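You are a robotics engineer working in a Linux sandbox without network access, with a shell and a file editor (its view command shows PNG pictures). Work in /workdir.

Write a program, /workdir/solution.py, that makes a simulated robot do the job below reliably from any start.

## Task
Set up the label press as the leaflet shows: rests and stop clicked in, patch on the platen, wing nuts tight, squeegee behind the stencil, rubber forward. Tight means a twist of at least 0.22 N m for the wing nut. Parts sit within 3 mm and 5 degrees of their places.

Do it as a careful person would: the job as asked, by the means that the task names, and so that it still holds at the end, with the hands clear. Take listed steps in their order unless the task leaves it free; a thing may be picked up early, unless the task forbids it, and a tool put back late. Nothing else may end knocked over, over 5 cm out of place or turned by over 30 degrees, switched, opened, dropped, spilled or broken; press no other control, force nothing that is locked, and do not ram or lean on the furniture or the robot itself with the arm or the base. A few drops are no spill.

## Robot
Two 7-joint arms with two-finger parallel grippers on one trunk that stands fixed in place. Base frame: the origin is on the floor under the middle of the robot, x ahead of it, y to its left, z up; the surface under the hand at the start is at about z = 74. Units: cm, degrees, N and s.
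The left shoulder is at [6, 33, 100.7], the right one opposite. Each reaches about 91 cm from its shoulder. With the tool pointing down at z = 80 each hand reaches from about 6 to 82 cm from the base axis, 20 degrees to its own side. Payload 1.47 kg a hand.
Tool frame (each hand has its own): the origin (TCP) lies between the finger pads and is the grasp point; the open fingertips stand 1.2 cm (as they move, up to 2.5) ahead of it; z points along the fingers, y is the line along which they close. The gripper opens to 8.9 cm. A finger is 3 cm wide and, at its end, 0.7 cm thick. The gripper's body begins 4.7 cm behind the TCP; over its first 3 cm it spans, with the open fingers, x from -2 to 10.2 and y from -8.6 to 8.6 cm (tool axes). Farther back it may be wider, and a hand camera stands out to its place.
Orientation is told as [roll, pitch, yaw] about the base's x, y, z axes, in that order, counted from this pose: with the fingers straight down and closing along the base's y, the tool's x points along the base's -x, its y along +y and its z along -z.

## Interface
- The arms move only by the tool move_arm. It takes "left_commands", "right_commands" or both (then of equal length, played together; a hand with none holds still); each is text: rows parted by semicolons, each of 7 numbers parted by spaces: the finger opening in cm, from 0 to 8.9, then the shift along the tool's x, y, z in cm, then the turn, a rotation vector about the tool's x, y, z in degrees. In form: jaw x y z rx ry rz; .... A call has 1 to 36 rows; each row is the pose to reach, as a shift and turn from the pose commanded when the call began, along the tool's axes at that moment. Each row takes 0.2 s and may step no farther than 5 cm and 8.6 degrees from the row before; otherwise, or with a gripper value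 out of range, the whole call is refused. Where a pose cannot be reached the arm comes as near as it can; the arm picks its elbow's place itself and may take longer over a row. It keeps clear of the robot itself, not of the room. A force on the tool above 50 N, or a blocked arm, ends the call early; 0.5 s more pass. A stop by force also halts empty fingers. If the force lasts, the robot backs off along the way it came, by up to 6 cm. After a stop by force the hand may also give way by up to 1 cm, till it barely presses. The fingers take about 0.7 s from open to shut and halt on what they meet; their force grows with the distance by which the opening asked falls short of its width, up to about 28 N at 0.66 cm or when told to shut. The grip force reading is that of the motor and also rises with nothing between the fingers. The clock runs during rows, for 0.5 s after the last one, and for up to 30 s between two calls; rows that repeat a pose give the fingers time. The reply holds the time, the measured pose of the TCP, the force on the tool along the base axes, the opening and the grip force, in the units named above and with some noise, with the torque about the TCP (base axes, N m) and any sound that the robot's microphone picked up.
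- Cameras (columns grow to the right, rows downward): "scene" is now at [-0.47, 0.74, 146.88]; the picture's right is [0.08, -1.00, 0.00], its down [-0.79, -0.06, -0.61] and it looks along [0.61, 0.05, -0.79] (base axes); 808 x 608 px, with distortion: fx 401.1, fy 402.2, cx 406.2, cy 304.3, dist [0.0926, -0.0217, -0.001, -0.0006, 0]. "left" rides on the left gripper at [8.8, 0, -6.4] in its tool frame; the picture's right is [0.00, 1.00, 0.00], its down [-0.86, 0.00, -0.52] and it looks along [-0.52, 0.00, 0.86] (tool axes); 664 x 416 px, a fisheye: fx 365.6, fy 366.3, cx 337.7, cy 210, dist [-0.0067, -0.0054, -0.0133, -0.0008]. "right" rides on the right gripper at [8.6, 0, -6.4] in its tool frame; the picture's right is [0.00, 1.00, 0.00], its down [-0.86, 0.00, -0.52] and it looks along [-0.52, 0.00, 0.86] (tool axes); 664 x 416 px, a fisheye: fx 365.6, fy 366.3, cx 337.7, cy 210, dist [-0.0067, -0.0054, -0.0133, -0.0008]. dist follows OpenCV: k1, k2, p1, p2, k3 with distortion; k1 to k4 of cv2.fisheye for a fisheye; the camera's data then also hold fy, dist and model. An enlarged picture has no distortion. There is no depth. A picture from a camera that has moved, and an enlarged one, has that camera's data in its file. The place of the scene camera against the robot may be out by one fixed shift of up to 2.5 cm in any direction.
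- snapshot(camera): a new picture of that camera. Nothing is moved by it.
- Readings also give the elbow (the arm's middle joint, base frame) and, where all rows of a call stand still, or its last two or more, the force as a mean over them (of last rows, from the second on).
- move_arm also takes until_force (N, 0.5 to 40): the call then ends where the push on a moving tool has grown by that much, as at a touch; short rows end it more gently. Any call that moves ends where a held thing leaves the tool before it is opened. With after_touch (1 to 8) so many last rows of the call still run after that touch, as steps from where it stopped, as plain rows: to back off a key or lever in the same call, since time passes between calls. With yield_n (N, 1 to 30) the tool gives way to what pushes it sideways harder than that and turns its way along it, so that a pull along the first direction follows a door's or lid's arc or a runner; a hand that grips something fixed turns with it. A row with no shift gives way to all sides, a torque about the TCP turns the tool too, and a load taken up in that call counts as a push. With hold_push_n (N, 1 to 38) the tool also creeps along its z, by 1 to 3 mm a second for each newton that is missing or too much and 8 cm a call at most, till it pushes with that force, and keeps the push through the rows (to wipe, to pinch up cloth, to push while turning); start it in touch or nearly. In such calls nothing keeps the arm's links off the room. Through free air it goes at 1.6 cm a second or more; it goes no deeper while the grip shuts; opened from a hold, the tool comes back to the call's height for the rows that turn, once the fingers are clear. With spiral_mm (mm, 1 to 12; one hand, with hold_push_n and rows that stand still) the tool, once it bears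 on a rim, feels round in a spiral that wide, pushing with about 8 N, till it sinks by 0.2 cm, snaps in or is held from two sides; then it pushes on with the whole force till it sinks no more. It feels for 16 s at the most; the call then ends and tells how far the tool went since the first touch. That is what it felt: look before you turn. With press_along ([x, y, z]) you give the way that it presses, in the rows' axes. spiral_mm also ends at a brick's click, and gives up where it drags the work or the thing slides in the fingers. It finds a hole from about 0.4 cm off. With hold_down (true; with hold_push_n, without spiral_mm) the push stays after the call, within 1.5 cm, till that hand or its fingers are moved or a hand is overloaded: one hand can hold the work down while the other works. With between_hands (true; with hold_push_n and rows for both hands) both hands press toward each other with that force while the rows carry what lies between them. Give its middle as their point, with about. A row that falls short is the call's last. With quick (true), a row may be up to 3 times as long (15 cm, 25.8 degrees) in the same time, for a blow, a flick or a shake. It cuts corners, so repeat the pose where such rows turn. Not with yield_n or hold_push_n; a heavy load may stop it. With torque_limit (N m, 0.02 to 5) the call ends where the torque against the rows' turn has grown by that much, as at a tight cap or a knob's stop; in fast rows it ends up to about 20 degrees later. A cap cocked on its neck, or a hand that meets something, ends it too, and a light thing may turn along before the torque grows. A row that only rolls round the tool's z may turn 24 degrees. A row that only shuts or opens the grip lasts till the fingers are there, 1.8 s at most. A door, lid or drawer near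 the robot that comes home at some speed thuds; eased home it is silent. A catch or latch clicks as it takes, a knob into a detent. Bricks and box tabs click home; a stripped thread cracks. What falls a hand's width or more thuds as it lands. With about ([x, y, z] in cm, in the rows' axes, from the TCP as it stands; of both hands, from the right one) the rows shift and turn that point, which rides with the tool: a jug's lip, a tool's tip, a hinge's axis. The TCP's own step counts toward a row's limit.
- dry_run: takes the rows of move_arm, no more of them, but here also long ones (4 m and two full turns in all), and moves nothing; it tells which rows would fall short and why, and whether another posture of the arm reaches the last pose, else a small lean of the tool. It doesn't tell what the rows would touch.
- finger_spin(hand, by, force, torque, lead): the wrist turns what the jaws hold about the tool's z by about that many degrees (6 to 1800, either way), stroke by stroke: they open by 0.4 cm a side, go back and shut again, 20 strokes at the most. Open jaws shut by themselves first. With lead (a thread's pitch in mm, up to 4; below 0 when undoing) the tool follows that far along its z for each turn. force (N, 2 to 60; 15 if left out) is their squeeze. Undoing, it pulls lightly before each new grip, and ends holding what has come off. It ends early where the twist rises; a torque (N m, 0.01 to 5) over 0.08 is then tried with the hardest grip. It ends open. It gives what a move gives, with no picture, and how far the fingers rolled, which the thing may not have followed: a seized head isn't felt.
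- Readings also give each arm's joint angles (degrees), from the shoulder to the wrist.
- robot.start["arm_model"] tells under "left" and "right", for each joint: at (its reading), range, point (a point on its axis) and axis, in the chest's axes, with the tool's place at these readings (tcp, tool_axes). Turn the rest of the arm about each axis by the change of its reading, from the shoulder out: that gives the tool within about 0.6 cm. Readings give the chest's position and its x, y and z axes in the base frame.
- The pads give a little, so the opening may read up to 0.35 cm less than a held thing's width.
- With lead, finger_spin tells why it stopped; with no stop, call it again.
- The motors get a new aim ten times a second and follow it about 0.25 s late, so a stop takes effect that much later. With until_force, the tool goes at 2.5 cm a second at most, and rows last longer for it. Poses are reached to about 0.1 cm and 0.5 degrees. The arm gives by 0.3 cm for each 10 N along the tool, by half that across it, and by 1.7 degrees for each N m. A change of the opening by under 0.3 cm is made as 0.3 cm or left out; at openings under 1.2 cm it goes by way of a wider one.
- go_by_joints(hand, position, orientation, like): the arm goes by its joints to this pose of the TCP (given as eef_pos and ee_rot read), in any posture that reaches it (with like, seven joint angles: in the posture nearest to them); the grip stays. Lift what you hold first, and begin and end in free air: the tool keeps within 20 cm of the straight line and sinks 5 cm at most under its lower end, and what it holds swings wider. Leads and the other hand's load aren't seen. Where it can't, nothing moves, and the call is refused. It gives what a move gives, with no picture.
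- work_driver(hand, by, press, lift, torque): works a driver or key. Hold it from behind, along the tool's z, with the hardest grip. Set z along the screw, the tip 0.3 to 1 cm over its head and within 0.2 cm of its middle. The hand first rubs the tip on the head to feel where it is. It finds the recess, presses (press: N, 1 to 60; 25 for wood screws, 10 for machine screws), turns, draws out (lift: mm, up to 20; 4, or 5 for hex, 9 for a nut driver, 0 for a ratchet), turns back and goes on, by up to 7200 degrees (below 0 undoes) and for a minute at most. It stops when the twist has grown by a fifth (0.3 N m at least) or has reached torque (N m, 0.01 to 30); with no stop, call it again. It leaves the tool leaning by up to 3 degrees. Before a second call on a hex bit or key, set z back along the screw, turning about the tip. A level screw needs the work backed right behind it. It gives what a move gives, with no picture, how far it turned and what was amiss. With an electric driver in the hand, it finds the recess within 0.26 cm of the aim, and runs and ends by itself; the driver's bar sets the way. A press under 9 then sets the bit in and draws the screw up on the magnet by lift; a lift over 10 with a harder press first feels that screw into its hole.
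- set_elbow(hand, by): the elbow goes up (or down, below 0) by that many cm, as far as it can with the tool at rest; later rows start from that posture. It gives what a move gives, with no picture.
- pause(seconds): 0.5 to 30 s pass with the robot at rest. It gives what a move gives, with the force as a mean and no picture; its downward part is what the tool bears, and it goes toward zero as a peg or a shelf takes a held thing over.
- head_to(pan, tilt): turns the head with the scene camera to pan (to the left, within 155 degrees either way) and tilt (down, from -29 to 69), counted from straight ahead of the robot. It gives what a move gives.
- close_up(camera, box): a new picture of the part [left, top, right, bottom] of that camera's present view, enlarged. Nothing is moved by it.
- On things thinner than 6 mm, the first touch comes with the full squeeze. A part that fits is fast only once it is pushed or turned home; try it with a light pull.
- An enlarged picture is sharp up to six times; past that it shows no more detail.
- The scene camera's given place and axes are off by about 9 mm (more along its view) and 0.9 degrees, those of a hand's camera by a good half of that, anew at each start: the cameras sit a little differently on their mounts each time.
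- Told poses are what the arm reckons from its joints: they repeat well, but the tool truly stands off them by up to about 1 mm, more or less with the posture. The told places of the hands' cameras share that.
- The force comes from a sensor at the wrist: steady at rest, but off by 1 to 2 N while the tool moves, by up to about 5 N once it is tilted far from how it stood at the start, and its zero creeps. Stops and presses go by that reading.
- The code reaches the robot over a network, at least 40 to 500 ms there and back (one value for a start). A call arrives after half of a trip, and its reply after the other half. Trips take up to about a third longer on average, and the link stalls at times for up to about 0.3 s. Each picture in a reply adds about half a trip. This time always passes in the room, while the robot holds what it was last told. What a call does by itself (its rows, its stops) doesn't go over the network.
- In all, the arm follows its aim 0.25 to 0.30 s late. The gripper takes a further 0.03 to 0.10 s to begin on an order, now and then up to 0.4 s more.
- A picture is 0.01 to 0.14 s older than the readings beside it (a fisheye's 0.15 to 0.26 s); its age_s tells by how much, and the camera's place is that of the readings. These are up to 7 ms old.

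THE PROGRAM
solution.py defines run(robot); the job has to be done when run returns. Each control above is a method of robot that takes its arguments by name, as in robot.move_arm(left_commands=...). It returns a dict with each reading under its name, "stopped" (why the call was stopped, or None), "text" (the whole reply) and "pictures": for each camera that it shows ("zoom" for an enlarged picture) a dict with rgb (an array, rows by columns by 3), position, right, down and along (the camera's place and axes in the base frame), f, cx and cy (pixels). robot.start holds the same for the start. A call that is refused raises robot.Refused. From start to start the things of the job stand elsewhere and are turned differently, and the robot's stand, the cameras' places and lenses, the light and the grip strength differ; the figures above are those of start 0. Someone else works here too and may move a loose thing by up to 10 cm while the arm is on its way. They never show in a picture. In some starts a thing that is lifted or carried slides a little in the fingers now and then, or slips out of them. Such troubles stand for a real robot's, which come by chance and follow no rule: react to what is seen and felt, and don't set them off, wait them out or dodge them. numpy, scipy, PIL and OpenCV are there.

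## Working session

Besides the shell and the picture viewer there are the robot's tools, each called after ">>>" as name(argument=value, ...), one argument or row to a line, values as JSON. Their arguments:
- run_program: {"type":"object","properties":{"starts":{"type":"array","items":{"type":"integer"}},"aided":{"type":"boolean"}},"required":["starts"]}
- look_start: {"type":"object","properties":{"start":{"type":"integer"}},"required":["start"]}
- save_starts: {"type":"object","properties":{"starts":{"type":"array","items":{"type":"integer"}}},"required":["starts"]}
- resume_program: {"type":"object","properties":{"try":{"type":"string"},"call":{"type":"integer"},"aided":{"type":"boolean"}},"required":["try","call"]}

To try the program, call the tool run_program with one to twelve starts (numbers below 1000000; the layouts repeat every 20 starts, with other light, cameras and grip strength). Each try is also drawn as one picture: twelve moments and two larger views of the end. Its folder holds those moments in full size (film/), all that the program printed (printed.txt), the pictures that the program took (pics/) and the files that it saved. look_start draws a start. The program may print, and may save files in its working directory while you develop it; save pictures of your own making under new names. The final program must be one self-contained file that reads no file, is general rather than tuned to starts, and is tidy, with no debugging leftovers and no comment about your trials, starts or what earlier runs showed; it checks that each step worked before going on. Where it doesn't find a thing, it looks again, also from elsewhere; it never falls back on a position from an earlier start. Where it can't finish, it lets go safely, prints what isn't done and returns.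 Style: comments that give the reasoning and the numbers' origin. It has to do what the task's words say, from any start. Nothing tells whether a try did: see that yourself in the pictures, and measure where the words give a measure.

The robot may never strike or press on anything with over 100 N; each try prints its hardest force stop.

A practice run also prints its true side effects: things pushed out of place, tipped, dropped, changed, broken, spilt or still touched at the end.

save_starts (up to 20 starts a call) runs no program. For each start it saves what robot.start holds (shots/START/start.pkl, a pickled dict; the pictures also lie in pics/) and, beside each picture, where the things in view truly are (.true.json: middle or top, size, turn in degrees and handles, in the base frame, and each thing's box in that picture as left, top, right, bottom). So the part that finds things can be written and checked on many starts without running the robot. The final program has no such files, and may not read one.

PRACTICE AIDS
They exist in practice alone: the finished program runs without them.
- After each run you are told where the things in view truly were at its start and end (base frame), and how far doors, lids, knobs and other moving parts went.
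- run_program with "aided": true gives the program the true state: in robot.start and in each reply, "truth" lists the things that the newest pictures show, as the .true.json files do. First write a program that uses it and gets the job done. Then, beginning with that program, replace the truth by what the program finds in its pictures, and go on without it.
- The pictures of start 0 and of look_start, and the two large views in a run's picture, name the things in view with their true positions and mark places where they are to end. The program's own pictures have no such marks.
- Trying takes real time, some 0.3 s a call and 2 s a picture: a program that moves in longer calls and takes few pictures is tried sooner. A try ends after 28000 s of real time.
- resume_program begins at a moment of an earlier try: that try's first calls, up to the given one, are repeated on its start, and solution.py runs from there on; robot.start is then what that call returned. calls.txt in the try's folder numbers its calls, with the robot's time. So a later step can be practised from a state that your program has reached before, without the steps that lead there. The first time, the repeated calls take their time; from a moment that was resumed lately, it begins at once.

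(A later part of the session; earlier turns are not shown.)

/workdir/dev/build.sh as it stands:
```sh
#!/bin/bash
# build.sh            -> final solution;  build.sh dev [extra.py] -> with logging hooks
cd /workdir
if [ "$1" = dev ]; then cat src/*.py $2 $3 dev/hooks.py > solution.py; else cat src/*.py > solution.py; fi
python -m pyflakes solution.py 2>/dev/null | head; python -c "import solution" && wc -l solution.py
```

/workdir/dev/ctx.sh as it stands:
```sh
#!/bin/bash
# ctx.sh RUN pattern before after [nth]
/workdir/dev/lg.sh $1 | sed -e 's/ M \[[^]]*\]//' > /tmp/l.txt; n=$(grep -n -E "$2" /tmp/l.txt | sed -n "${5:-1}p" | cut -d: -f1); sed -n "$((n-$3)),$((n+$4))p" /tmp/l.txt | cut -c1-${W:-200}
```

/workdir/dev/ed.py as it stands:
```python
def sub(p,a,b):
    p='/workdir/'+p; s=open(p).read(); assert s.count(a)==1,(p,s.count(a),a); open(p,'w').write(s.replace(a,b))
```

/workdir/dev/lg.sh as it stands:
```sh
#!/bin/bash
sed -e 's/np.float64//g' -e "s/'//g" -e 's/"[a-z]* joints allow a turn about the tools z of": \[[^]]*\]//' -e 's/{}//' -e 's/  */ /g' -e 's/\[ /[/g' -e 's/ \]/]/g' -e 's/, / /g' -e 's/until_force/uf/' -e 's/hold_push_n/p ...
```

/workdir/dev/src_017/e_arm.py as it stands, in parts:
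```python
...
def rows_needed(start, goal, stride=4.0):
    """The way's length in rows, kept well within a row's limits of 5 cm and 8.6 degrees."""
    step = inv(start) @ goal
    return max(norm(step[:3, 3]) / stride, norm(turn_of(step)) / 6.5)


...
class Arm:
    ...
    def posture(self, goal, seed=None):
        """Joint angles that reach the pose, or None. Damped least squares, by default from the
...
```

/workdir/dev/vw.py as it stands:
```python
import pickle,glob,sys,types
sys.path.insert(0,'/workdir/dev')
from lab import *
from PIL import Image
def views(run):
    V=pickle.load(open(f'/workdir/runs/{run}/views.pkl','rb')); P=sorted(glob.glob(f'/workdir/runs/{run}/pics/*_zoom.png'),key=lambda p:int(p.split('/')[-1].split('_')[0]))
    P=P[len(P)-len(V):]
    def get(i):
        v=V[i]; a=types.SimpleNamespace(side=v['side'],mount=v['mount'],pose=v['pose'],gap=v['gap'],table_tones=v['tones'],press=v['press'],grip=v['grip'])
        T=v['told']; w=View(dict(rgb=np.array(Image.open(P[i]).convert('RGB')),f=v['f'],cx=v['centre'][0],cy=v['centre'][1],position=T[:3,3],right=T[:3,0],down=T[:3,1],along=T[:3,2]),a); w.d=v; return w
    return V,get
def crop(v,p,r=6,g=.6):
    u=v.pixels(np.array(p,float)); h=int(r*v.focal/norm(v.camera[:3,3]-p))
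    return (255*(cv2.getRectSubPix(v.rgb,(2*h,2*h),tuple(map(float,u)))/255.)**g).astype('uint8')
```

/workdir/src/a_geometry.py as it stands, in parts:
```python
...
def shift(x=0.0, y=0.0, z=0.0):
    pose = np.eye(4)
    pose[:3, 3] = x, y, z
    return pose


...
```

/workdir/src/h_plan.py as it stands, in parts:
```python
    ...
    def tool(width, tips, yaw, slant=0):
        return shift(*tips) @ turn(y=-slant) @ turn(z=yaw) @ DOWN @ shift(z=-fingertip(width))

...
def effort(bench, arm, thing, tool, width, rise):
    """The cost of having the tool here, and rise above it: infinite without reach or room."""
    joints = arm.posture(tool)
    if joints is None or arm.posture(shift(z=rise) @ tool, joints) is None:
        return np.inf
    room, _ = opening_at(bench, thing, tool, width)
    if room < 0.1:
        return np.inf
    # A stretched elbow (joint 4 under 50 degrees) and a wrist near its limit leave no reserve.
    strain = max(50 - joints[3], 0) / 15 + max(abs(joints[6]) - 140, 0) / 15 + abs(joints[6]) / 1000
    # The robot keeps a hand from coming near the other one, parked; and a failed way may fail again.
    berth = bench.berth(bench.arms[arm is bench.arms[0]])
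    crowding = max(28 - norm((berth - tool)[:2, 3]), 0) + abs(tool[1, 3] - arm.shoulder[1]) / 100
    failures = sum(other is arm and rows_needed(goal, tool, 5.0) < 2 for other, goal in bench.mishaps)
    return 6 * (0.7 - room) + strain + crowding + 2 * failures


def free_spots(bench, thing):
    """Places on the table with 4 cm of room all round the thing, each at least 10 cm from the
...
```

```bash
cd /workdir; python - <<'E'
import sys,re; sys.path.insert(0,'dev')
from ed import sub
sub('src/h_plan.py','''    joints = arm.posture(tool)
    if joints is None or arm.posture(shift(z=rise) @ tool, joints) is None:
        return np.inf
''','''    berth = bench.berth(bench.arms[arm is bench.arms[0]])
    if norm((berth - tool)[:2, 3]) < 24:  # the robot would keep it off the other hand, parked there
        return np.inf
    joints = arm.posture(tool)
    if joints is None or arm.posture(shift(z=rise) @ tool, joints) is None:
        return np.inf
''')
sub('src/h_plan.py','''    # The robot keeps a hand from coming near the other one, parked; and a failed way may fail again.
    berth = bench.berth(bench.arms[arm is bench.arms[0]])
    crowding = max(28 - norm((berth - tool)[:2, 3]), 0) + abs(tool[1, 3] - arm.shoulder[1]) / 100
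    failures = sum(other is arm and rows_needed(goal, tool, 5.0) < 2 for other, goal in bench.mishaps)
    return 6 * (0.7 - room) + strain + crowding + 2 * failures
''','''    failures = sum(other is arm and rows_needed(goal, tool, 5.0) < 2 for other, goal in bench.mishaps)
    return 6 * (0.7 - room) + strain + abs(tool[1, 3] - arm.shoulder[1]) / 100 + 2 * failures
''')
E
cd dev; python t8.py 7 & python t10.py 017_start210 nut 686,690; python t10.py 017_start210 nut 507,511;  python t10.py 017_start210 nut 536,541; python t10.py 017_start210 nut 686,690 1; wait
```

```text
1.2 s
  0.82 [ 41.69 -15.46  74.97] tilt 90 roll 19 err [-0.11  0.04  0.07] true tilt 90 [73.4, 76.4]
  0.73 [ 41.65 -15.5   74.97] tilt 90 roll 0 err [-0.15  0.    0.07] true tilt 90 [73.4, 76.4]
  0.62 [ 41.55 -15.58  74.97] tilt 90 roll -19 err [-0.25 -0.08  0.07] true tilt 90 [73.4, 76.4]
  0.47 [ 41.67 -15.14  75.22] tilt 0 roll 0 err [-0.13  0.36  0.32] true tilt 90 [73.4, 76.4]
  0.47 [ 41.23 -15.35  75.22] tilt 0 roll 0 err [-0.57  0.15  0.32] true tilt 90 [73.4, 76.4]
1.5 s
  0.82 [ 41.92 -15.22  74.97] tilt 90 roll 19 err [-0.08 -0.02  0.07] true tilt 90 [73.4, 76.4]
  0.73 [ 41.87 -15.27  74.97] tilt 90 roll 0 err [-0.13 -0.07  0.07] true tilt 90 [73.4, 76.4]
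  0.62 [ 41.78 -15.34  74.97] tilt 90 roll -19 err [-0.22 -0.14  0.07] true tilt 90 [73.4, 76.4]
  0.48 [ 41.91 -14.89  75.22] tilt 0 roll 0 err [-0.09  0.31  0.32] true tilt 90 [73.4, 76.4]
  0.47 [ 41.42 -15.07  75.22] tilt 0 roll 0 err [-0.58  0.13  0.32] true tilt 90 [73.4, 76.4]
1.3 s
  0.82 [39.97 -5.88 74.97] tilt 90 roll 0 err [-0.03  0.02  0.07] true tilt 90 [74.0, 75.8]
  0.76 [39.97 -5.93 74.97] tilt 90 roll 19 err [-0.03 -0.03  0.07] true tilt 90 [74.0, 75.8]
  0.76 [39.97 -5.93 74.97] tilt 90 roll 19 err [-0.03 -0.03  0.07] true tilt 90 [74.0, 75.8]
  0.66 [39.96 -5.89 74.97] tilt 90 roll -19 err [-0.04  0.01  0.07] true tilt 90 [74.0, 75.8]
  0.45 [40.06 -5.24 75.22] tilt 0 roll 0 err [0.06 0.66 0.32] true tilt 90 [74.0, 75.8]
7 sto:r0.3 res:r0.6 res:r0.4 pla:l0.4 pat:r0.5 spa:r1.9 spa:r0.6 scr:l0.4 bar:l5.4/12/12 nut:r2.5 nut:l1.2/0/63@41,-15>r0.6 squ:r2.3@39,-18>r3.4 11
16.4 s
  0.82 [ 41.69 -15.46  74.97] tilt 90 roll 19 err [-0.11  0.04  0.07] true tilt 90 [73.4, 76.4]
  0.79 [ 41.7  -15.47  74.9 ] tilt 89 roll 20 err [-0.1   0.03 -0.  ] true tilt 90 [73.4, 76.4]
  0.79 [ 41.7  -15.47  74.9 ] tilt 89 roll 20 err [-0.1   0.03 -0.  ] true tilt 90 [73.4, 76.4]
  0.79 [ 41.7  -15.47  74.9 ] tilt 89 roll 20 err [-0.1   0.03 -0.  ] true tilt 90 [73.4, 76.4]
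  0.79 [ 41.7  -15.47  74.9 ] tilt 89 roll 20 err [-0.1   0.03 -0.  ] true tilt 90 [73.4, 76.4]
```

```bash
cd /workdir
dev/build.sh dev dev/x5.py
```

```text
1936 solution.py
```

>>> run_program(
  starts=[300,302,304,307,310,311,314,315,317,319],
  aided=true,
)

```text
start 300: the program ran to its end; ended at 1396 s after 799 calls; force stops 0; side effects: none; picture: runs/018_start300/film.png
truly, at the start (base frame, cm): white platen middle [53.9, 43.0, 75.1], turned -72.0 degrees; black patch middle [52.9, -27.0, 75.8], turned -96.0 degrees; orange spacer middle [56.9, -35.4, 74.4], turned -55.0 degrees; orange spacer middle [61.9, -26.4, 74.4], turned 126.0 degrees; violet label screen middle [74.9, 44.9, 74.9], turned 59.0 degrees; clamp bar middle [43.1, 30.1, 74.5], turned 66.0 degrees; label squeegee middle [43.2, -19.9, 74.8], turned 70.0 degrees; red screen rest middle [71.1, -16.7, 76.6], turned -107.0 degrees; red screen rest middle [69.6, -21.5, 76.6], turned -107.0 degrees; yellow side stop middle [68.2, -26.3, 77.4], turned -107.0 degrees; wing nut middle [58.5, -8.3, 75.1], turned -117.0 degrees; wing nut middle [52.3, -9.1, 75.1], turned -124.0 degrees; patch rest middle [52.9, -27.0, 74.8], turned -96.0 degrees; blue hinge plate middle [69.1, 10.0, 79.3], turned to 70.0 degrees (shut 0.0, open 70.0)
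truly, at the end (base frame, cm): white platen middle [54.6, 10.0, 76.9], turned -90.0 degrees; black patch middle [54.4, 10.0, 77.8], turned -90.0 degrees; orange spacer middle [65.6, 15.6, 77.9], turned -26.0 degrees; orange spacer middle [65.7, 4.4, 77.9], turned 158.0 degrees; violet label screen middle [57.7, 9.9, 79.2], turned -90.0 degrees; clamp bar middle [65.5, 10.0, 80.6], turned -90.0 degrees; label squeegee middle [43.2, -19.9, 74.8], turned 70.0 degrees; red screen rest middle [48.8, 17.0, 76.4], turned -76.0 degrees; red screen rest middle [48.8, 3.0, 76.4], turned -77.0 degrees; yellow side stop middle [60.0, -1.0, 77.3], turned -94.0 degrees; wing nut middle [58.5, -8.3, 75.1], turned -117.0 degrees; wing nut middle [52.3, -9.1, 75.1], turned -124.0 degrees; patch rest middle [52.9, -27.0, 74.8], turned -96.0 degrees
truly, parts that move: blue hinge plate turns from 0 (shut) to 70 (open) degrees: 70 at the start, 0 to 70 on the way, -0 at the end
put the clamp bar on the studs: forced drop
put the clamp bar on the studs: a bar is not to be seen
put the clamp bar on the studs: a bar is not to be seen
put the clamp bar on the studs: a bar is not to be seen
put the clamp bar on the studs: a bar is not to be seen
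Not done: put the clamp bar on the studs; tighten a wing nut on the right stud; tighten a wing nut on the left stud; lay the squeegee behind the stencil; take the hands clear

start 302: the program ran to its end; ended at 1819 s after 974 calls; force stops 0; side effects: none; picture: runs/018_start302/film.png
truly, at the start (base frame, cm): white platen middle [32.8, 36.1, 75.1], turned -97.0 degrees; black patch middle [47.2, -31.2, 75.8], turned -69.0 degrees; orange spacer middle [25.3, 20.9, 74.4], turned -82.0 degrees; orange spacer middle [28.6, -22.2, 74.4], turned 22.0 degrees; violet label screen middle [49.9, 42.0, 74.9], turned 177.0 degrees; clamp bar middle [23.7, 46.4, 74.5], turned -92.0 degrees; label squeegee middle [33.2, -11.3, 74.8], turned -81.0 degrees; red screen rest middle [60.2, -9.8, 76.6], turned -97.0 degrees; red screen rest middle [59.6, -14.8, 76.6], turned -97.0 degrees; yellow side stop middle [59.0, -19.8, 77.4], turned -97.0 degrees; wing nut middle [45.3, -7.3, 75.1], turned -90.0 degrees; wing nut middle [51.0, -10.3, 74.9], turned -49.0 degrees; blue hinge plate middle [54.1, 10.0, 79.3], turned to 70.0 degrees (shut 0.0, open 70.0); patch rest middle [47.2, -31.2, 74.8], turned -69.0 degrees; stop holder middle [59.6, -14.8, 75.0], turned -97.0 degrees; press leaflet middle [76.3, 16.7, 87.3], turned -87.0 degrees
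truly, at the end (base frame, cm): white platen middle [39.5, 10.0, 76.9], turned 90.0 degrees; black patch middle [39.5, 9.9, 77.8], turned 90.0 degrees; orange spacer middle [50.6, 4.4, 77.9], turned -15.0 degrees; orange spacer middle [50.7, 15.5, 77.9], turned -116.0 degrees; violet label screen middle [42.7, 10.0, 79.2], turned -90.0 degrees; clamp bar middle [50.6, 10.0, 80.6], turned 90.0 degrees; label squeegee middle [41.0, 4.9, 79.3], turned -2.0 degrees; red screen rest middle [33.8, 3.0, 76.4], turned -6.0 degrees; red screen rest middle [33.8, 17.0, 76.4], turned -43.0 degrees; yellow side stop middle [45.0, -1.0, 77.3], turned -84.0 degrees; wing nut middle [50.6, 4.5, 82.9], turned 170.0 degrees; wing nut middle [50.6, 15.5, 82.9], turned -72.0 degrees; patch rest middle [47.2, -31.2, 74.8], turned -69.0 degrees
truly, parts that move: blue hinge plate turns from 0 (shut) to 70 (open) degrees: 70 at the start, -0 to 70 on the way, -0 at the end
click in the left rest: forced drop
click in the right rest: forced drop
put the platen on its pins: forced drop
put a spacer on the right stud: forced drop
put a spacer on the left stud: forced drop
put the screen on the studs: forced drop
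tighten a wing nut on the right stud: forced drop
tighten a wing nut on the left stud: forced drop
lay the squeegee behind the stencil: forced drop
lay the squeegee behind the stencil: no grasp brings the squeegee to its place
lay the squeegee behind the stencil: no grasp brings the squeegee to its place
lay the squeegee behind the stencil: no grasp brings the squeegee to its place
lay the squeegee behind the stencil: no grasp brings the squeegee to its place
Not done: lay the squeegee behind the stencil; take the hands clear

start 304: the program ran to its end; ended at 1270 s after 646 calls; force stops 0; side effects: none; picture: runs/018_start304/film.png
truly, at the start (base frame, cm): white platen middle [42.0, 34.6, 75.1], turned -89.0 degrees; black patch middle [42.4, -37.8, 75.8], turned -71.0 degrees; orange spacer middle [30.6, -9.3, 74.4], turned 124.0 degrees; orange spacer middle [64.1, -5.2, 74.4], turned 4.0 degrees; violet label screen middle [57.0, 38.8, 74.9], turned 94.0 degrees; clamp bar middle [31.7, 22.0, 74.5], turned 66.0 degrees; label squeegee middle [39.6, -21.6, 74.8], turned 98.0 degrees; red screen rest middle [55.2, -27.2, 76.6], turned -91.0 degrees; red screen rest middle [55.1, -32.2, 76.6], turned -91.0 degrees; yellow side stop middle [55.0, -37.2, 77.4], turned -91.0 degrees; wing nut middle [58.5, -20.1, 75.1], turned -67.0 degrees; wing nut middle [49.6, -31.0, 75.1], turned -92.0 degrees; stop holder middle [55.1, -32.2, 75.0], turned -91.0 degrees; blue hinge plate middle [59.1, 0.0, 79.3], turned to 70.0 degrees (shut 0.0, open 70.0); patch rest middle [42.4, -37.8, 74.8], turned -71.0 degrees; press leaflet middle [80.4, -7.9, 87.3], turned -80.0 degrees
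truly, at the end (base frame, cm): white platen middle [44.5, 0.0, 76.9], turned 90.0 degrees; black patch middle [44.5, -0.1, 77.8], turned 90.0 degrees; orange spacer middle [30.6, -9.3, 74.4], turned 124.0 degrees; orange spacer middle [55.6, -5.6, 77.9], turned 37.0 degrees; violet label screen middle [57.0, 38.8, 74.9], turned 94.0 degrees; clamp bar middle [31.7, 22.0, 74.5], turned 66.0 degrees; label squeegee middle [39.6, -21.6, 74.8], turned 98.0 degrees; red screen rest middle [38.8, 7.0, 76.4], turned -34.0 degrees; red screen rest middle [38.8, -7.0, 76.4], turned -74.0 degrees; yellow side stop middle [50.0, -11.0, 77.3], turned -48.0 degrees; wing nut middle [58.5, -20.1, 75.1], turned -67.0 degrees; wing nut middle [49.6, -31.0, 75.1], turned -92.0 degrees; patch rest middle [42.4, -37.8, 74.8], turned -71.0 degrees; stop holder middle [55.1, -32.3, 75.0], turned -91.0 degrees
truly, parts that move: blue hinge plate turns from 0 (shut) to 70 (open) degrees: 70 at the start, -0 to 70 on the way, -0 at the end
put the platen on its pins: forced drop
lay the patch on the platen: forced drop
put a spacer on the right stud: forced drop
put a spacer on the right stud: the fingers shut to 1.6 cm where the spacer was
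put a spacer on the right stud: the fingers shut to 1.65 cm where the spacer was
put a spacer on the right stud: the fingers shut to 1.65 cm where the spacer was
put a spacer on the right stud: the fingers shut to 1.6 cm where the spacer was
Not done: put a spacer on the right stud; put a spacer on the left stud; put the screen on the studs; put the clamp bar on the studs; tighten a wing nut on the right stud; tighten a wing nut on the left stud; lay the squeegee behind the stencil; take the hands clear

start 307: the program ran to its end; ended at 1253 s after 608 calls; force stops 0; side effects: none; picture: runs/018_start307/film.png
truly, at the start (base frame, cm): white platen middle [35.2, 29.8, 75.1], turned -113.0 degrees; black patch middle [39.0, -33.0, 75.8], turned -73.0 degrees; orange spacer middle [58.2, -19.4, 74.4], turned -96.0 degrees; orange spacer middle [25.7, -15.3, 74.4], turned 49.0 degrees; violet label screen middle [56.2, 32.6, 74.9], turned -72.0 degrees; clamp bar middle [24.1, 33.6, 74.5], turned -96.0 degrees; label squeegee middle [27.3, -25.6, 74.8], turned -133.0 degrees; red screen rest middle [52.7, -20.1, 76.6], turned -93.0 degrees; red screen rest middle [52.5, -25.1, 76.6], turned -93.0 degrees; yellow side stop middle [52.2, -30.1, 77.4], turned -93.0 degrees; wing nut middle [53.4, -13.6, 75.1], turned -120.0 degrees; wing nut middle [37.3, -15.6, 74.9], turned 98.0 degrees; blue hinge plate middle [54.1, 5.0, 79.3], turned to 70.0 degrees (shut 0.0, open 70.0); patch rest middle [39.0, -33.0, 74.8], turned -73.0 degrees; stop holder middle [52.5, -25.1, 75.0], turned -93.0 degrees; press leaflet middle [71.6, -2.7, 87.3], turned -89.0 degrees
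truly, at the end (base frame, cm): white platen middle [39.5, 5.1, 76.9], turned 90.0 degrees; black patch middle [39.5, 5.1, 77.8], turned 90.0 degrees; orange spacer middle [50.6, -0.5, 77.9], turned 143.0 degrees; orange spacer middle [50.6, 10.6, 77.9], turned 22.0 degrees; violet label screen middle [42.7, 4.9, 79.2], turned -90.0 degrees; clamp bar middle [50.6, 5.1, 80.6], turned 90.0 degrees; label squeegee middle [27.3, -25.6, 74.8], turned -133.0 degrees; red screen rest middle [33.8, 12.0, 76.4], turned -37.0 degrees; red screen rest middle [33.8, -2.0, 76.4], turned -22.0 degrees; yellow side stop middle [45.0, -6.0, 77.2], turned -56.0 degrees; wing nut middle [50.6, -0.5, 82.9], turned 166.0 degrees; wing nut middle [36.7, -18.4, 74.8], turned 147.0 degrees; patch rest middle [39.0, -33.0, 74.8], turned -73.0 degrees; stop holder middle [52.5, -25.1, 75.0], turned -93.0 degrees
truly, parts that move: blue hinge plate turns from 0 (shut) to 70 (open) degrees: 70 at the start, -0 to 70 on the way, -0 at the end
tighten a wing nut on the left stud: forced drop
tighten a wing nut on the left stud: no grasp brings the nut to its place
tighten a wing nut on the left stud: no grasp brings the nut to its place
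tighten a wing nut on the left stud: no grasp brings the nut to its place
tighten a wing nut on the left stud: no grasp brings the nut to its place
Not done: tighten a wing nut on the left stud; lay the squeegee behind the stencil; take the hands clear

start 310: the program ran to its end; ended at 1104 s after 476 calls; force stops 0; side effects: none; picture: runs/018_start310/film.png
truly, at the start (base frame, cm): white platen middle [35.2, 39.4, 75.1], turned -102.0 degrees; black patch middle [36.2, -25.9, 75.8], turned -88.0 degrees; orange spacer middle [24.3, 1.9, 74.4], turned 81.0 degrees; orange spacer middle [59.1, -2.7, 74.4], turned -160.0 degrees; violet label screen middle [55.2, 47.3, 74.9], turned -153.0 degrees; clamp bar middle [26.8, 31.4, 74.5], turned 89.0 degrees; label squeegee middle [29.2, -13.4, 74.8], turned 34.0 degrees; red screen rest middle [49.6, -9.2, 76.6], turned -53.0 degrees; red screen rest middle [52.6, -13.2, 76.6], turned -53.0 degrees; yellow side stop middle [55.6, -17.2, 77.4], turned -53.0 degrees; wing nut middle [40.0, -5.9, 74.9], turned -64.0 degrees; wing nut middle [49.4, -2.2, 74.9], turned 98.0 degrees; blue hinge plate middle [54.1, 15.0, 79.3], turned to 70.0 degrees (shut 0.0, open 70.0); stop holder middle [52.6, -13.2, 75.0], turned -53.0 degrees; patch rest middle [36.2, -25.9, 74.8], turned -88.0 degrees; press leaflet middle [72.8, 7.8, 87.3], turned -87.0 degrees
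truly, at the end (base frame, cm): white platen middle [35.2, 39.4, 75.1], turned -102.0 degrees; black patch middle [36.2, -25.9, 75.8], turned -88.0 degrees; orange spacer middle [24.3, 1.9, 74.4], turned 81.0 degrees; orange spacer middle [59.1, -2.7, 74.4], turned -160.0 degrees; violet label screen middle [55.2, 47.3, 74.9], turned -153.0 degrees; clamp bar middle [26.8, 31.4, 74.5], turned 89.0 degrees; label squeegee middle [29.2, -13.4, 74.8], turned 34.0 degrees; red screen rest middle [33.8, 22.0, 76.6], turned -78.0 degrees; red screen rest middle [52.6, -13.2, 76.6], turned -53.0 degrees; yellow side stop middle [55.6, -17.2, 77.4], turned -53.0 degrees; wing nut middle [40.0, -5.9, 74.9], turned -64.0 degrees; wing nut middle [49.4, -2.2, 74.9], turned 98.0 degrees; patch rest middle [36.2, -25.9, 74.8], turned -88.0 degrees; blue hinge plate middle [52.5, 15.0, 77.5], turned to -0.0 degrees (shut 0.0, open 70.0)
truly, parts that move: blue hinge plate turns from 0 (shut) to 70 (open) degrees: 70 at the start, -0 to 70 on the way, -0 at the end
click in the left rest: forced drop
click in the left rest: a rest is not to be seen
click in the left rest: a rest is not to be seen
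click in the left rest: a rest is not to be seen
click in the left rest: a rest is not to be seen
Not done: click in the left rest; click in the right rest; click in the stop; put the platen on its pins; lay the patch on the platen; put a spacer on the right stud; put a spacer on the left stud; put the screen on the studs; put the clamp bar on the studs; tighten a wing nut on the right stud; tighten a wing nut on the left stud; lay the squeegee behind the stencil; take the hands clear

start 311: the program ran to its end; ended at 1129 s after 570 calls; force stops 1, the hardest at 60 N; side effects: none; picture: runs/018_start311/film.png
truly, at the start (base frame, cm): white platen middle [40.6, 26.8, 75.1], turned 98.0 degrees; black patch middle [36.8, -39.2, 75.8], turned -115.0 degrees; orange spacer middle [66.7, -19.0, 74.4], turned -156.0 degrees; orange spacer middle [65.7, -12.7, 74.4], turned 88.0 degrees; violet label screen middle [56.5, 32.6, 74.9], turned -88.0 degrees; clamp bar middle [31.9, 25.1, 74.5], turned -88.0 degrees; label squeegee middle [38.7, -25.7, 74.8], turned 105.0 degrees; red screen rest middle [58.7, -20.4, 76.6], turned -89.0 degrees; red screen rest middle [58.7, -25.4, 76.6], turned -89.0 degrees; yellow side stop middle [58.8, -30.4, 77.4], turned -89.0 degrees; wing nut middle [53.6, -23.8, 75.1], turned -76.0 degrees; wing nut middle [47.4, -22.8, 74.9], turned 76.0 degrees; blue hinge plate middle [59.1, 0.0, 79.3], turned to 70.0 degrees (shut 0.0, open 70.0); press leaflet middle [79.8, 6.8, 87.3], turned -93.0 degrees; patch rest middle [36.8, -39.2, 74.8], turned -115.0 degrees; stop holder middle [58.7, -25.4, 75.0], turned -89.0 degrees
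truly, at the end (base frame, cm): white platen middle [40.6, 26.8, 75.1], turned 98.0 degrees; black patch middle [36.8, -39.2, 75.8], turned -115.0 degrees; orange spacer middle [66.7, -19.0, 74.4], turned -156.0 degrees; orange spacer middle [65.7, -12.7, 74.4], turned 88.0 degrees; violet label screen middle [56.5, 32.6, 74.9], turned -88.0 degrees; clamp bar middle [31.9, 25.1, 74.5], turned -88.0 degrees; label squeegee middle [38.7, -25.7, 74.8], turned 105.0 degrees; red screen rest middle [38.8, 7.0, 76.4], turned -29.0 degrees; red screen rest middle [38.8, -7.0, 76.4], turned -71.0 degrees; yellow side stop middle [50.0, -10.9, 77.3], turned -57.0 degrees; wing nut middle [53.6, -23.8, 75.1], turned -76.0 degrees; wing nut middle [47.4, -22.8, 74.9], turned 76.0 degrees; patch rest middle [36.8, -39.2, 74.8], turned -115.0 degrees; stop holder middle [58.7, -25.4, 75.0], turned -89.0 degrees
truly, parts that move: blue hinge plate turns from 0 (shut) to 70 (open) degrees: 70 at the start, -0 to 70 on the way, -0 at the end
click in the stop: the stop did not click in
click in the stop: a stop is not to be seen
click in the stop: a stop is not to be seen
click in the stop: a stop is not to be seen
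click in the stop: a stop is not to be seen
Not done: click in the stop; put the platen on its pins; lay the patch on the platen; put a spacer on the right stud; put a spacer on the left stud; put the screen on the studs; put the clamp bar on the studs; tighten a wing nut on the right stud; tighten a wing nut on the left stud; lay the squeegee behind the stencil; take the hands clear

start 314: the program ran to its end; ended at 1622 s after 867 calls; force stops 0; side effects: none; picture: runs/018_start314/film.png
truly, at the start (base frame, cm): white platen middle [34.9, 28.6, 75.1], turned -100.0 degrees; black patch middle [30.5, -37.9, 75.8], turned -89.0 degrees; orange spacer middle [41.9, -25.1, 74.4], turned -109.0 degrees; orange spacer middle [56.4, -39.0, 74.4], turned -49.0 degrees; violet label screen middle [65.8, 36.5, 74.9], turned 151.0 degrees; clamp bar middle [27.2, 21.5, 74.5], turned -88.0 degrees; label squeegee middle [25.0, -22.2, 74.8], turned 82.0 degrees; red screen rest middle [51.6, -20.1, 76.6], turned -81.0 degrees; red screen rest middle [52.4, -25.0, 76.6], turned -81.0 degrees; yellow side stop middle [53.2, -29.9, 77.4], turned -81.0 degrees; wing nut middle [39.1, -17.9, 75.1], turned -90.0 degrees; wing nut middle [44.4, -19.0, 75.1], turned -80.0 degrees; blue hinge plate middle [54.1, 0.0, 79.3], turned to 70.0 degrees (shut 0.0, open 70.0); stop holder middle [52.4, -25.0, 75.0], turned -81.0 degrees; patch rest middle [30.5, -37.9, 74.8], turned -89.0 degrees; press leaflet middle [72.9, -4.3, 87.3], turned -106.0 degrees
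truly, at the end (base frame, cm): white platen middle [39.6, 0.0, 76.9], turned 90.0 degrees; black patch middle [39.5, 0.0, 77.8], turned -90.0 degrees; orange spacer middle [50.5, -5.5, 77.9], turned 25.0 degrees; orange spacer middle [50.6, 5.4, 77.9], turned -21.0 degrees; violet label screen middle [42.7, 0.0, 79.2], turned -90.0 degrees; clamp bar middle [50.6, 0.0, 80.6], turned -90.0 degrees; label squeegee middle [25.0, -22.2, 74.8], turned 82.0 degrees; red screen rest middle [33.8, 7.0, 76.4], turned -25.0 degrees; red screen rest middle [33.8, -7.0, 76.4], turned -67.0 degrees; yellow side stop middle [45.0, -11.0, 77.3], turned -69.0 degrees; wing nut middle [37.3, -18.5, 74.8], turned -36.0 degrees; wing nut middle [50.6, -5.5, 82.9], turned -91.0 degrees; patch rest middle [30.5, -37.9, 74.8], turned -89.0 degrees; stop holder middle [52.4, -25.0, 75.0], turned -81.0 degrees
truly, parts that move: blue hinge plate turns from 0 (shut) to 70 (open) degrees: 70 at the start, -0 to 70 on the way, -0 at the end
put the platen on its pins: forced drop
lay the patch on the platen: forced drop
put a spacer on the right stud: forced drop
put the screen on the studs: the screen did not come up
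put the clamp bar on the studs: forced drop
tighten a wing nut on the right stud: forced drop
tighten a wing nut on the left stud: forced drop
tighten a wing nut on the left stud: no grasp brings the nut to its place
tighten a wing nut on the left stud: no grasp brings the nut to its place
tighten a wing nut on the left stud: no grasp brings the nut to its place
tighten a wing nut on the left stud: no grasp brings the nut to its place
Not done: tighten a wing nut on the left stud; lay the squeegee behind the stencil; take the hands clear

start 315: the program ran to its end; ended at 1650 s after 851 calls; force stops 0; side effects: none; picture: runs/018_start315/film.png
truly, at the start (base frame, cm): white platen middle [41.4, 36.3, 75.1], turned -106.0 degrees; black patch middle [35.4, -33.4, 75.8], turned -110.0 degrees; orange spacer middle [67.2, -26.8, 74.4], turned -108.0 degrees; orange spacer middle [26.4, -4.6, 74.4], turned -45.0 degrees; violet label screen middle [60.0, 41.3, 74.9], turned -178.0 degrees; clamp bar middle [24.6, 13.0, 74.5], turned -98.0 degrees; label squeegee middle [28.4, -19.1, 74.8], turned 74.0 degrees; red screen rest middle [53.8, -14.1, 76.6], turned -89.0 degrees; red screen rest middle [53.9, -19.1, 76.6], turned -89.0 degrees; yellow side stop middle [54.0, -24.1, 77.4], turned -89.0 degrees; wing nut middle [37.7, -16.6, 75.1], turned -64.0 degrees; wing nut middle [46.3, -24.5, 75.1], turned -105.0 degrees; blue hinge plate middle [54.1, 5.0, 79.3], turned to 70.0 degrees (shut 0.0, open 70.0); stop holder middle [53.9, -19.1, 75.0], turned -89.0 degrees; patch rest middle [35.4, -33.4, 74.8], turned -110.0 degrees; press leaflet middle [72.9, 1.3, 87.3], turned -82.0 degrees
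truly, at the end (base frame, cm): white platen middle [39.5, 5.0, 76.9], turned 90.0 degrees; black patch middle [39.7, 5.0, 77.8], turned -92.0 degrees; orange spacer middle [50.6, 10.5, 77.9], turned 35.0 degrees; orange spacer middle [50.6, -0.5, 77.9], turned -70.0 degrees; violet label screen middle [42.7, 5.0, 79.2], turned -90.0 degrees; clamp bar middle [50.6, 4.9, 80.6], turned -90.0 degrees; label squeegee middle [28.4, -19.1, 74.8], turned 74.0 degrees; red screen rest middle [33.8, 12.0, 76.4], turned -44.0 degrees; red screen rest middle [33.8, -2.0, 76.4], turned -45.0 degrees; yellow side stop middle [45.0, -6.0, 77.3], turned 83.0 degrees; wing nut middle [50.6, -0.5, 82.9], turned 165.0 degrees; wing nut middle [50.6, 10.5, 82.9], turned 174.0 degrees; patch rest middle [35.4, -33.4, 74.8], turned -110.0 degrees; stop holder middle [53.9, -19.1, 75.0], turned -89.0 degrees
truly, parts that move: blue hinge plate turns from 0 (shut) to 70 (open) degrees: 70 at the start, -0 to 70 on the way, -0 at the end
click in the stop: forced drop
put a spacer on the left stud: forced drop
put the screen on the studs: forced drop
tighten a wing nut on the left stud: forced drop
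lay the squeegee behind the stencil: no grasp brings the squeegee to its place
lay the squeegee behind the stencil: no grasp brings the squeegee to its place
lay the squeegee behind the stencil: no grasp brings the squeegee to its place
lay the squeegee behind the stencil: no grasp brings the squeegee to its place
lay the squeegee behind the stencil: no grasp brings the squeegee to its place
Not done: lay the squeegee behind the stencil; take the hands clear

start 317: the program ran to its end; ended at 1746 s after 996 calls; force stops 0; side effects: none; picture: runs/018_start317/film.png
truly, at the start (base frame, cm): white platen middle [44.6, 27.4, 75.1], turned -68.0 degrees; black patch middle [48.2, -36.9, 75.8], turned -75.0 degrees; orange spacer middle [51.9, -27.2, 74.4], turned -143.0 degrees; orange spacer middle [35.5, -10.1, 74.4], turned 20.0 degrees; violet label screen middle [70.3, 29.8, 74.9], turned -70.0 degrees; clamp bar middle [36.2, 7.8, 74.5], turned -84.0 degrees; label squeegee middle [37.3, -23.5, 74.8], turned 107.0 degrees; red screen rest middle [60.3, -19.8, 74.9], turned 10.0 degrees; red screen rest middle [62.7, -31.7, 76.6], turned -105.0 degrees; yellow side stop middle [61.4, -36.5, 77.4], turned -105.0 degrees; wing nut middle [48.9, -19.7, 75.1], turned -95.0 degrees; wing nut middle [54.1, -21.4, 74.9], turned -80.0 degrees; stop holder middle [62.7, -31.7, 75.0], turned -105.0 degrees; patch rest middle [48.2, -36.9, 74.8], turned -75.0 degrees; blue hinge plate middle [64.1, 0.0, 79.3], turned to 70.0 degrees (shut 0.0, open 70.0); press leaflet middle [81.7, -11.3, 87.3], turned -99.0 degrees
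truly, at the end (base frame, cm): white platen middle [49.6, 0.0, 76.9], turned -90.0 degrees; black patch middle [49.5, 0.0, 77.8], turned -91.0 degrees; orange spacer middle [60.6, -5.5, 77.9], turned -168.0 degrees; orange spacer middle [60.6, 5.5, 77.9], turned 38.0 degrees; violet label screen middle [52.7, 0.0, 79.2], turned -90.0 degrees; clamp bar middle [60.6, -0.1, 80.6], turned -90.0 degrees; label squeegee middle [37.3, -23.5, 74.8], turned 107.0 degrees; red screen rest middle [43.8, -7.0, 76.4], turned -57.0 degrees; red screen rest middle [43.8, 7.0, 76.4], turned -54.0 degrees; yellow side stop middle [55.0, -11.0, 77.3], turned -83.0 degrees; wing nut middle [34.0, 0.3, 75.1], turned 46.0 degrees; wing nut middle [60.6, -5.5, 82.9], turned 157.0 degrees; blue hinge plate middle [62.5, 0.0, 77.5], turned to -0.0 degrees (shut 0.0, open 70.0); patch rest middle [48.2, -36.9, 74.8], turned -75.0 degrees; stop holder middle [62.7, -31.7, 75.0], turned -105.0 degrees
truly, parts that move: blue hinge plate turns from 0 (shut) to 70 (open) degrees: 70 at the start, -0 to 70 on the way, -0 at the end
click in the right rest: forced drop
click in the right rest: the rest did not click in
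lay the patch on the platen: row 1 steps farther than a row can; nothing moved
put a spacer on the right stud: forced drop
put a spacer on the left stud: forced drop
put the screen on the studs: forced drop
tighten a wing nut on the right stud: forced drop
tighten a wing nut on the right stud: the nut did not come up
tighten a wing nut on the left stud: the left hand has no clear way to [ 28.  42. 100.]
tighten a wing nut on the left stud: the left hand has no clear way to [ 28.  42. 100.]
tighten a wing nut on the left stud: the left hand has no clear way to [ 28.  42. 100.]
tighten a wing nut on the left stud: the left hand has no clear way to [ 28.  42. 100.]
tighten a wing nut on the left stud: the left hand has no clear way to [ 28.  42. 100.]
Not done: tighten a wing nut on the left stud; lay the squeegee behind the stencil; take the hands clear

start 319: the program ran to its end; ended at 1331 s after 628 calls; force stops 0; side effects: none; picture: runs/018_start319/film.png
truly, at the start (base frame, cm): white platen middle [34.3, 31.8, 75.1], turned -87.0 degrees; black patch middle [34.7, -39.1, 75.8], turned -96.0 degrees; orange spacer middle [24.5, -20.6, 74.4], turned 103.0 degrees; orange spacer middle [53.8, -38.3, 74.4], turned 160.0 degrees; violet label screen middle [50.1, 38.0, 74.9], turned -176.0 degrees; clamp bar middle [26.1, 11.5, 74.5], turned -103.0 degrees; label squeegee middle [33.2, -24.3, 74.8], turned 113.0 degrees; red screen rest middle [53.7, -22.6, 76.6], turned -110.0 degrees; red screen rest middle [52.0, -27.3, 76.6], turned -110.0 degrees; yellow side stop middle [50.4, -32.0, 77.4], turned -110.0 degrees; wing nut middle [39.8, -21.5, 75.1], turned -91.0 degrees; wing nut middle [44.0, -26.7, 75.1], turned -109.0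 degrees; patch rest middle [34.7, -39.1, 74.8], turned -96.0 degrees; stop holder middle [52.0, -27.3, 75.0], turned -110.0 degrees; blue hinge plate middle [54.1, 0.0, 79.3], turned to 70.0 degrees (shut 0.0, open 70.0); press leaflet middle [71.3, -10.0, 87.3], turned -92.0 degrees
truly, at the end (base frame, cm): white platen middle [46.4, 6.4, 77.6], turned -97.0 degrees; black patch middle [34.7, -39.1, 75.8], turned -96.0 degrees; orange spacer middle [24.5, -20.6, 74.4], turned 103.0 degrees; orange spacer middle [53.8, -38.3, 74.4], turned 160.0 degrees; violet label screen middle [50.1, 38.0, 74.9], turned -176.0 degrees; clamp bar middle [26.1, 11.5, 74.5], turned -103.0 degrees; label squeegee middle [33.2, -24.3, 74.8], turned 113.0 degrees; red screen rest middle [33.8, 7.0, 76.4], turned -74.0 degrees; red screen rest middle [33.8, -7.0, 76.4], turned -87.0 degrees; yellow side stop middle [45.0, -11.0, 77.2], turned -37.0 degrees; wing nut middle [39.8, -21.5, 75.1], turned -91.0 degrees; wing nut middle [44.0, -26.7, 75.1], turned -109.0 degrees; patch rest middle [34.7, -39.1, 74.8], turned -96.0 degrees; stop holder middle [52.0, -27.3, 75.0], turned -110.0 degrees
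truly, parts that move: blue hinge plate turns from 0 (shut) to 70 (open) degrees: 70 at the start, -0 to 70 on the way, -0 at the end
click in the stop: forced drop
put the platen on its pins: forced drop
put the platen on its pins: a platen is not to be seen
put the platen on its pins: a platen is not to be seen
put the platen on its pins: a platen is not to be seen
put the platen on its pins: a platen is not to be seen
Not done: put the platen on its pins; lay the patch on the platen; put a spacer on the right stud; put a spacer on the left stud; put the screen on the studs; put the clamp bar on the studs; tighten a wing nut on the right stud; tighten a wing nut on the left stud; lay the squeegee behind the stencil; take the hands clear
```

```bash
cd /workdir
for s in 300 310 319 311; do echo == $s; dev/lg.sh 018_start$s | grep -E "^(DROP|TROUBLE| finds)" | tail -12 | cut -c1-210; done
```

```text
== 300
 finds bar [(0.41 -34.9 37.3 0.5 up) (0.39 -35.4 37.4 0.5 up) (0.46 -35.4 38.2 -0.6 up) (0.46 -35.4 38.2 -0.6 up)] vs truth [-30.93 37.28 -6.05] tilt 0
 finds bar [(0.39 -35.1 36.4 0.5 up) (0.36 -35.3 -13.3 0.5 up) (0.35 -35.3 -25.6 0.5 up) (0.34 -35.3 38.1 -0.2 up)] vs truth [-31.04 36.4 -6.05] tilt 0
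TROUBLE a bar is not to be seen
 finds bar [(0.34 -35.0 36.4 0.5 up) (0.33 -35.0 37.3 0.5 up) (0.46 -35.4 37.4 -0.7 up) (0.39 -35.4 38.4 -0.7 up)] vs truth [-30.97 36.31 -6.05] tilt 0
 finds bar [(0.39 -35.0 36.5 0.5 up) (0.35 -35.3 -25.3 0.5 up) (0.33 -35.5 -14.6 0 up) (0.32 -35.2 42.9 0 up)] vs truth [-31.04 36.43 -6.05] tilt 0
TROUBLE a bar is not to be seen
 finds bar [(0.41 -35.0 37.4 0.5 up) (0.39 -35.4 37.4 0.5 up) (0.47 -35.4 38.2 -0.6 up) (0.38 -35.3 37.8 -0.2 up)] vs truth [-30.97 37.31 -6.05] tilt 0
 finds bar [(0.42 -35.1 37.3 0.5 up) (0.34 -35.5 -18.3 -0.1 up) (0.34 -35.3 39.1 -0.2 up) (0.33 -35.3 37.4 -0.2 up)] vs truth [-31.06 37.27 -6.05] tilt 0
TROUBLE a bar is not to be seen
 finds bar [(0.41 -35.0 36.4 0.5 up) (0.36 -35.3 37.3 0.5 up) (0.47 -35.3 37.2 -0.2 up) (0.36 -35.3 38.7 -0.7 up)] vs truth [-30.99 36.31 -6.05] tilt 0
 finds bar [(0.39 -35.0 36.4 0.5 up) (0.35 -35.3 -25.4 0.5 up) (0.33 -35.5 -21.5 -0.1 up) (0.33 -35.3 38.1 0 up)] vs truth [-31.04 36.37 -6.05] tilt 0
TROUBLE a bar is not to be seen
== 310
 finds rest [(0.41 -26.9 -64.8 0.9 side) (0.38 -28.3 -64.3 0.9 side) (0.41 -26.6 -65.1 0.8 side) (0.41 -26.6 -65.0 0.9 side)] vs truth [-24.92 -36.65 -1.63] tilt 0
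 finds rest []
TROUBLE a rest is not to be seen
 finds rest [(0.41 -26.7 -64.9 0.9 side) (0.37 -28.3 -64.2 0.9 side) (0.41 -26.6 -65.0 0.8 side) (0.41 -26.6 -64.2 2.0 side)] vs truth [-24.65 -36.81 -1.63] tilt 0
 finds rest []
TROUBLE a rest is not to be seen
 finds rest [(0.41 -26.9 -64.8 0.9 side) (0.37 -28.3 -64.2 0.9 side) (0.41 -26.6 -64.5 1.5 side) (0.41 -26.6 -65.1 0.6 side)] vs truth [-24.91 -36.62 -1.63] tilt 0
 finds rest []
TROUBLE a rest is not to be seen
 finds rest [(0.41 -27.0 -64.8 0.9 side) (0.37 -28.3 -64.2 0.9 side) (0.42 -26.7 -64.7 1.1 side) (0.41 -26.4 -64.0 2.1 side)] vs truth [-24.95 -36.65 -1.63] tilt 0
 finds rest []
TROUBLE a rest is not to be seen
== 319
 finds platen [(0.38 -8.5 6.3 2.9 up) (0.36 -8.6 5.6 2.9 up) (0.45 -8.3 6.4 4.0 up) (0.45 -8.3 6.4 4.0 up)] vs truth [-0.26 -0.11 -0.68] tilt 164
 finds platen [(0.41 -8.5 6.4 2.9 up) (0.4 -8.5 6.4 2.9 up) (0.32 -8.8 4.1 2.9 up) (0.48 -8.3 6.4 4.0 up)] vs truth [-0.28 -0.06 -0.68] tilt 164
TROUBLE a platen is not to be seen
 finds platen [(0.39 -8.5 6.3 2.9 up) (0.36 -8.6 5.6 2.9 up) (0.46 -8.3 6.4 4.0 up) (0.46 -8.3 6.4 4.0 up)] vs truth [-0.26 -0.1 -0.68] tilt 164
 finds platen [(0.41 -8.5 6.4 2.9 up) (0.41 -8.5 6.4 2.9 up) (0.39 -8.5 6.0 2.9 up) (0.48 -8.3 6.4 4.0 up)] vs truth [-0.27 -0.06 -0.68] tilt 164
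TROUBLE a platen is not to be seen
 finds platen [(0.39 -8.5 6.3 2.9 up) (0.39 -8.5 6.3 2.9 up) (0.36 -8.6 5.5 2.9 up) (0.51 -8.0 6.5 3.2 up)] vs truth [-0.25 -0.11 -0.68] tilt 164
 finds platen [(0.41 -8.5 6.4 2.9 up) (0.41 -8.5 6.4 2.9 up) (0.33 -8.7 4.5 2.9 up) (0.48 -8.3 6.4 4.0 up)] vs truth [-0.27 -0.06 -0.68] tilt 164
TROUBLE a platen is not to be seen
 finds platen [(0.39 -8.4 6.3 2.9 up) (0.39 -8.4 6.3 2.9 up) (0.36 -8.6 5.6 2.9 up) (0.5 -7.9 6.5 3.1 up)] vs truth [-0.24 -0.12 -0.68] tilt 164
 finds platen [(0.41 -8.5 6.4 2.9 up) (0.41 -8.5 6.4 2.9 up) (0.39 -8.5 6.0 2.9 up) (0.48 -8.3 6.4 4.0 up)] vs truth [-0.27 -0.07 -0.68] tilt 164
TROUBLE a platen is not to be seen
== 311
 finds stop [(0.51 -9.7 -11.0 3.4 up) (0.44 -25.9 -57.2 0.8 side) (0.38 -33.6 -47.2 0.8 side) (0.47 -9.7 -11.0 3.3 up)] vs truth [0. -0.03 0.19] tilt 0
 finds stop [(0.48 -9.7 -10.9 3.4 up) (0.39 -26.0 -57.3 0.8 side) (0.38 -25.9 -57.1 0.8 side) (0.36 -11.6 -22.4 0.8 side)] vs truth [-0. 0.01 0.19] tilt 0
TROUBLE a stop is not to be seen
 finds stop [(0.5 -9.7 -11.0 3.4 up) (0.43 -25.9 -57.1 0.8 side) (0.38 -33.6 -47.1 0.8 side) (0.47 -9.7 -11.0 3.3 up)] vs truth [0.02 -0.04 0.19] tilt 0
 finds stop [(0.48 -9.7 -10.9 3.4 up) (0.4 -26.0 -57.3 0.8 side) (0.38 -25.9 -57.1 0.8 side) (0.37 -12.0 -23.4 0.8 side)] vs truth [-0.01 0.01 0.19] tilt 0
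TROUBLE a stop is not to be seen
 finds stop [(0.51 -9.6 -11.0 3.4 up) (0.43 -25.9 -57.2 0.8 side) (0.38 -33.6 -47.1 0.8 side) (0.48 -9.7 -11.0 3.3 up)] vs truth [0.03 -0.03 0.19] tilt 0
 finds stop [(0.48 -9.7 -10.9 3.4 up) (0.38 -25.8 -57.1 0.8 side) (0.36 -11.6 -22.4 0.8 side) (0.35 -11.9 -23.4 0.8 side)] vs truth [0.01 0.03 0.19] tilt 0
TROUBLE a stop is not to be seen
 finds stop [(0.51 -9.7 -11.0 3.4 up) (0.44 -25.8 -57.1 0.8 side) (0.38 -33.6 -47.1 0.8 side) (0.48 -9.7 -11.0 3.3 up)] vs truth [-0.01 -0.03 0.19] tilt 0
 finds stop [(0.48 -9.7 -10.9 3.4 up) (0.39 -25.8 -57.0 0.8 side) (0.36 -11.9 -23.5 0.8 side) (0.35 -11.5 -22.4 0.8 side)] vs truth [-0.03 0.02 0.19] tilt 0
TROUBLE a stop is not to be seen
```

```bash
cd /workdir; for s in 300 310 319 311; do echo == $s; dev/lg.sh 018_start$s | grep -E "^(DROP|TROUBLE| finds)| picture" | grep -A7 -m1 -E "^(DROP bar|DROP rest|DROP platen|TROUBLE the stop did)" | cut -c1-230; done; W=260 dev/ctx.sh 018_start311 "TROUBLE the stop did" 16 0
```

```text
== 300
DROP bar 28 28 [-3.93 -0.02 11.03]
TROUBLE forced drop
 #458 picture l
 #462 picture l
 #467 picture l
 finds bar [(0.43 -35.1 11.8 0.5 up) (0.43 -34.9 11.8 0.7 side) (0.43 -36.8 19.0 -0.6 side) (0.15 -28.5 11.1 7.7 up)] vs truth [-31.04 11.77 -6.05] tilt 0
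 #476 picture r
 #481 picture r
== 310
DROP rest 12 12 [-20.85 6.8 5.58]
TROUBLE forced drop
 #134 picture l
 #139 picture l
 #144 picture l
 finds rest [(0.5 -20.9 7.0 2.7 up) (0.5 -20.9 6.9 2.5 up)] vs truth [-0.04 -0.11 0.12] tilt 0
 #153 picture r
 #158 picture r
== 319
DROP platen 9 12 [-15.08 -0. 9.15]
TROUBLE forced drop
 #289 picture r
 #294 picture r
 #299 picture r
 finds platen [(0.38 -8.4 6.6 2.9 up) (0.49 -8.3 6.4 4.0 up) (0.49 -8.3 6.4 4.0 up) (0.49 -8.3 6.4 4.0 up)] vs truth [-0.17 0.15 -0.68] tilt 164
 #304 picture r
 #309 picture r
== 311
TROUBLE the stop did not click in
 #234 picture r
 #238 picture r
 #242 picture r
 finds stop [(0.56 -9.6 -11.0 3.4 up) (0.53 -9.7 -11.0 3.3 up)] vs truth [0.08 -0.02 0.19] tilt 0
 #247 picture r
 #252 picture r
 #256 picture r
 #212 352s r 2 jaw [8.900] [-9.6 -10.9 11.8] [0.1 -0.1 -150.4] F [0.2 -0.4 -0.1] gap 8.84
 #214 picture r
CHECK stop 1 share 0.78 miss [-0.01 0.02 -0.] fit vs truth [0.11 0.03 0.12] tilt 0 goal vs truth [0.12 0.01 0.12] tilt 0
 #215 355s r 2 jaw [8.900] [-9.52 -11.01 11.33] [0.1 0.1 -153.3] F [0.5 -0.2 -0.1] gap 8.84
 #216 355s r 1 jaw [8.900] [-9.54 -11.03 11.34] [0.1 0 -153.3] F [0.3 -0.2 -0.3] gap 8.84
 #217 357s r 2 jaw [0] [-9.54 -11.03 11.34] [0.1 0.1 -153.3] F [0.3 -0.4 -0.4] gap 0
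 #218 358s r 2 jaw [0] [-9.55 -11.05 9.28] [0.1 0 -153.3] F [0.4 -0.4 -0.3] gap 0
 #219 360s r 11 jaw [0] {uf: 4} [-9.48 -11.01 8.34] [0.1 0 -153.3] F [0 -0.3 0.5] gap 0 STOP row 10 touch
 #220 362s r 4 jaw [0] [-9.46 -10.98 8.33] [0.1 0.2 -153.3] F [-0.9 -0.6 6.8] gap 0
 #221 363s r 4 jaw [0] [-9.32 -10.88 8.31] [0.1 0.4 -153.2] F [-2.3 -1.0 13.2] gap 0
 #222 365s r 4 jaw [0] [-9.21 -10.81 8.31] [0.1 0.7 -153.3] F [-2.9 -1.5 19.1] gap 0
 #223 366s r 4 jaw [0] [-9.18 -10.76 8.27] [0.1 0.8 -153.2] F [-5.1 -2.4 26.0] gap 0
 #224 367s r 4 jaw [0] [-9.16 -10.76 8.27] [0.2 0.7 -153.2] F [-8.4 -4.2 33.9] gap 0
 #225 369s r 4 jaw [0] [-9.08 -10.76 8.3] [0.2 0.7 -153.1] F [-10.6 -5.5 39.7] gap 0
 #226 370s r 4 jaw [0] [-8.91 -10.68 8.36] [0.2 0.8 -153.2] F [0.2 0 0.7] gap 0 STOP row 4 the force on the tool passed its limit at 60 N (the readings are from after the stop); the commanded pose is now the measured one {stops so far: 1 the hardest at 60 N}
 #227 372s r 6 jaw [0] [-9.03 -10.67 14.29] [0.2 0.9 -153.2] F [0.3 -0.2 -0.4] gap 0 {stops so far: 1 the hardest at 60 N}
TROUBLE the stop did not click in
```

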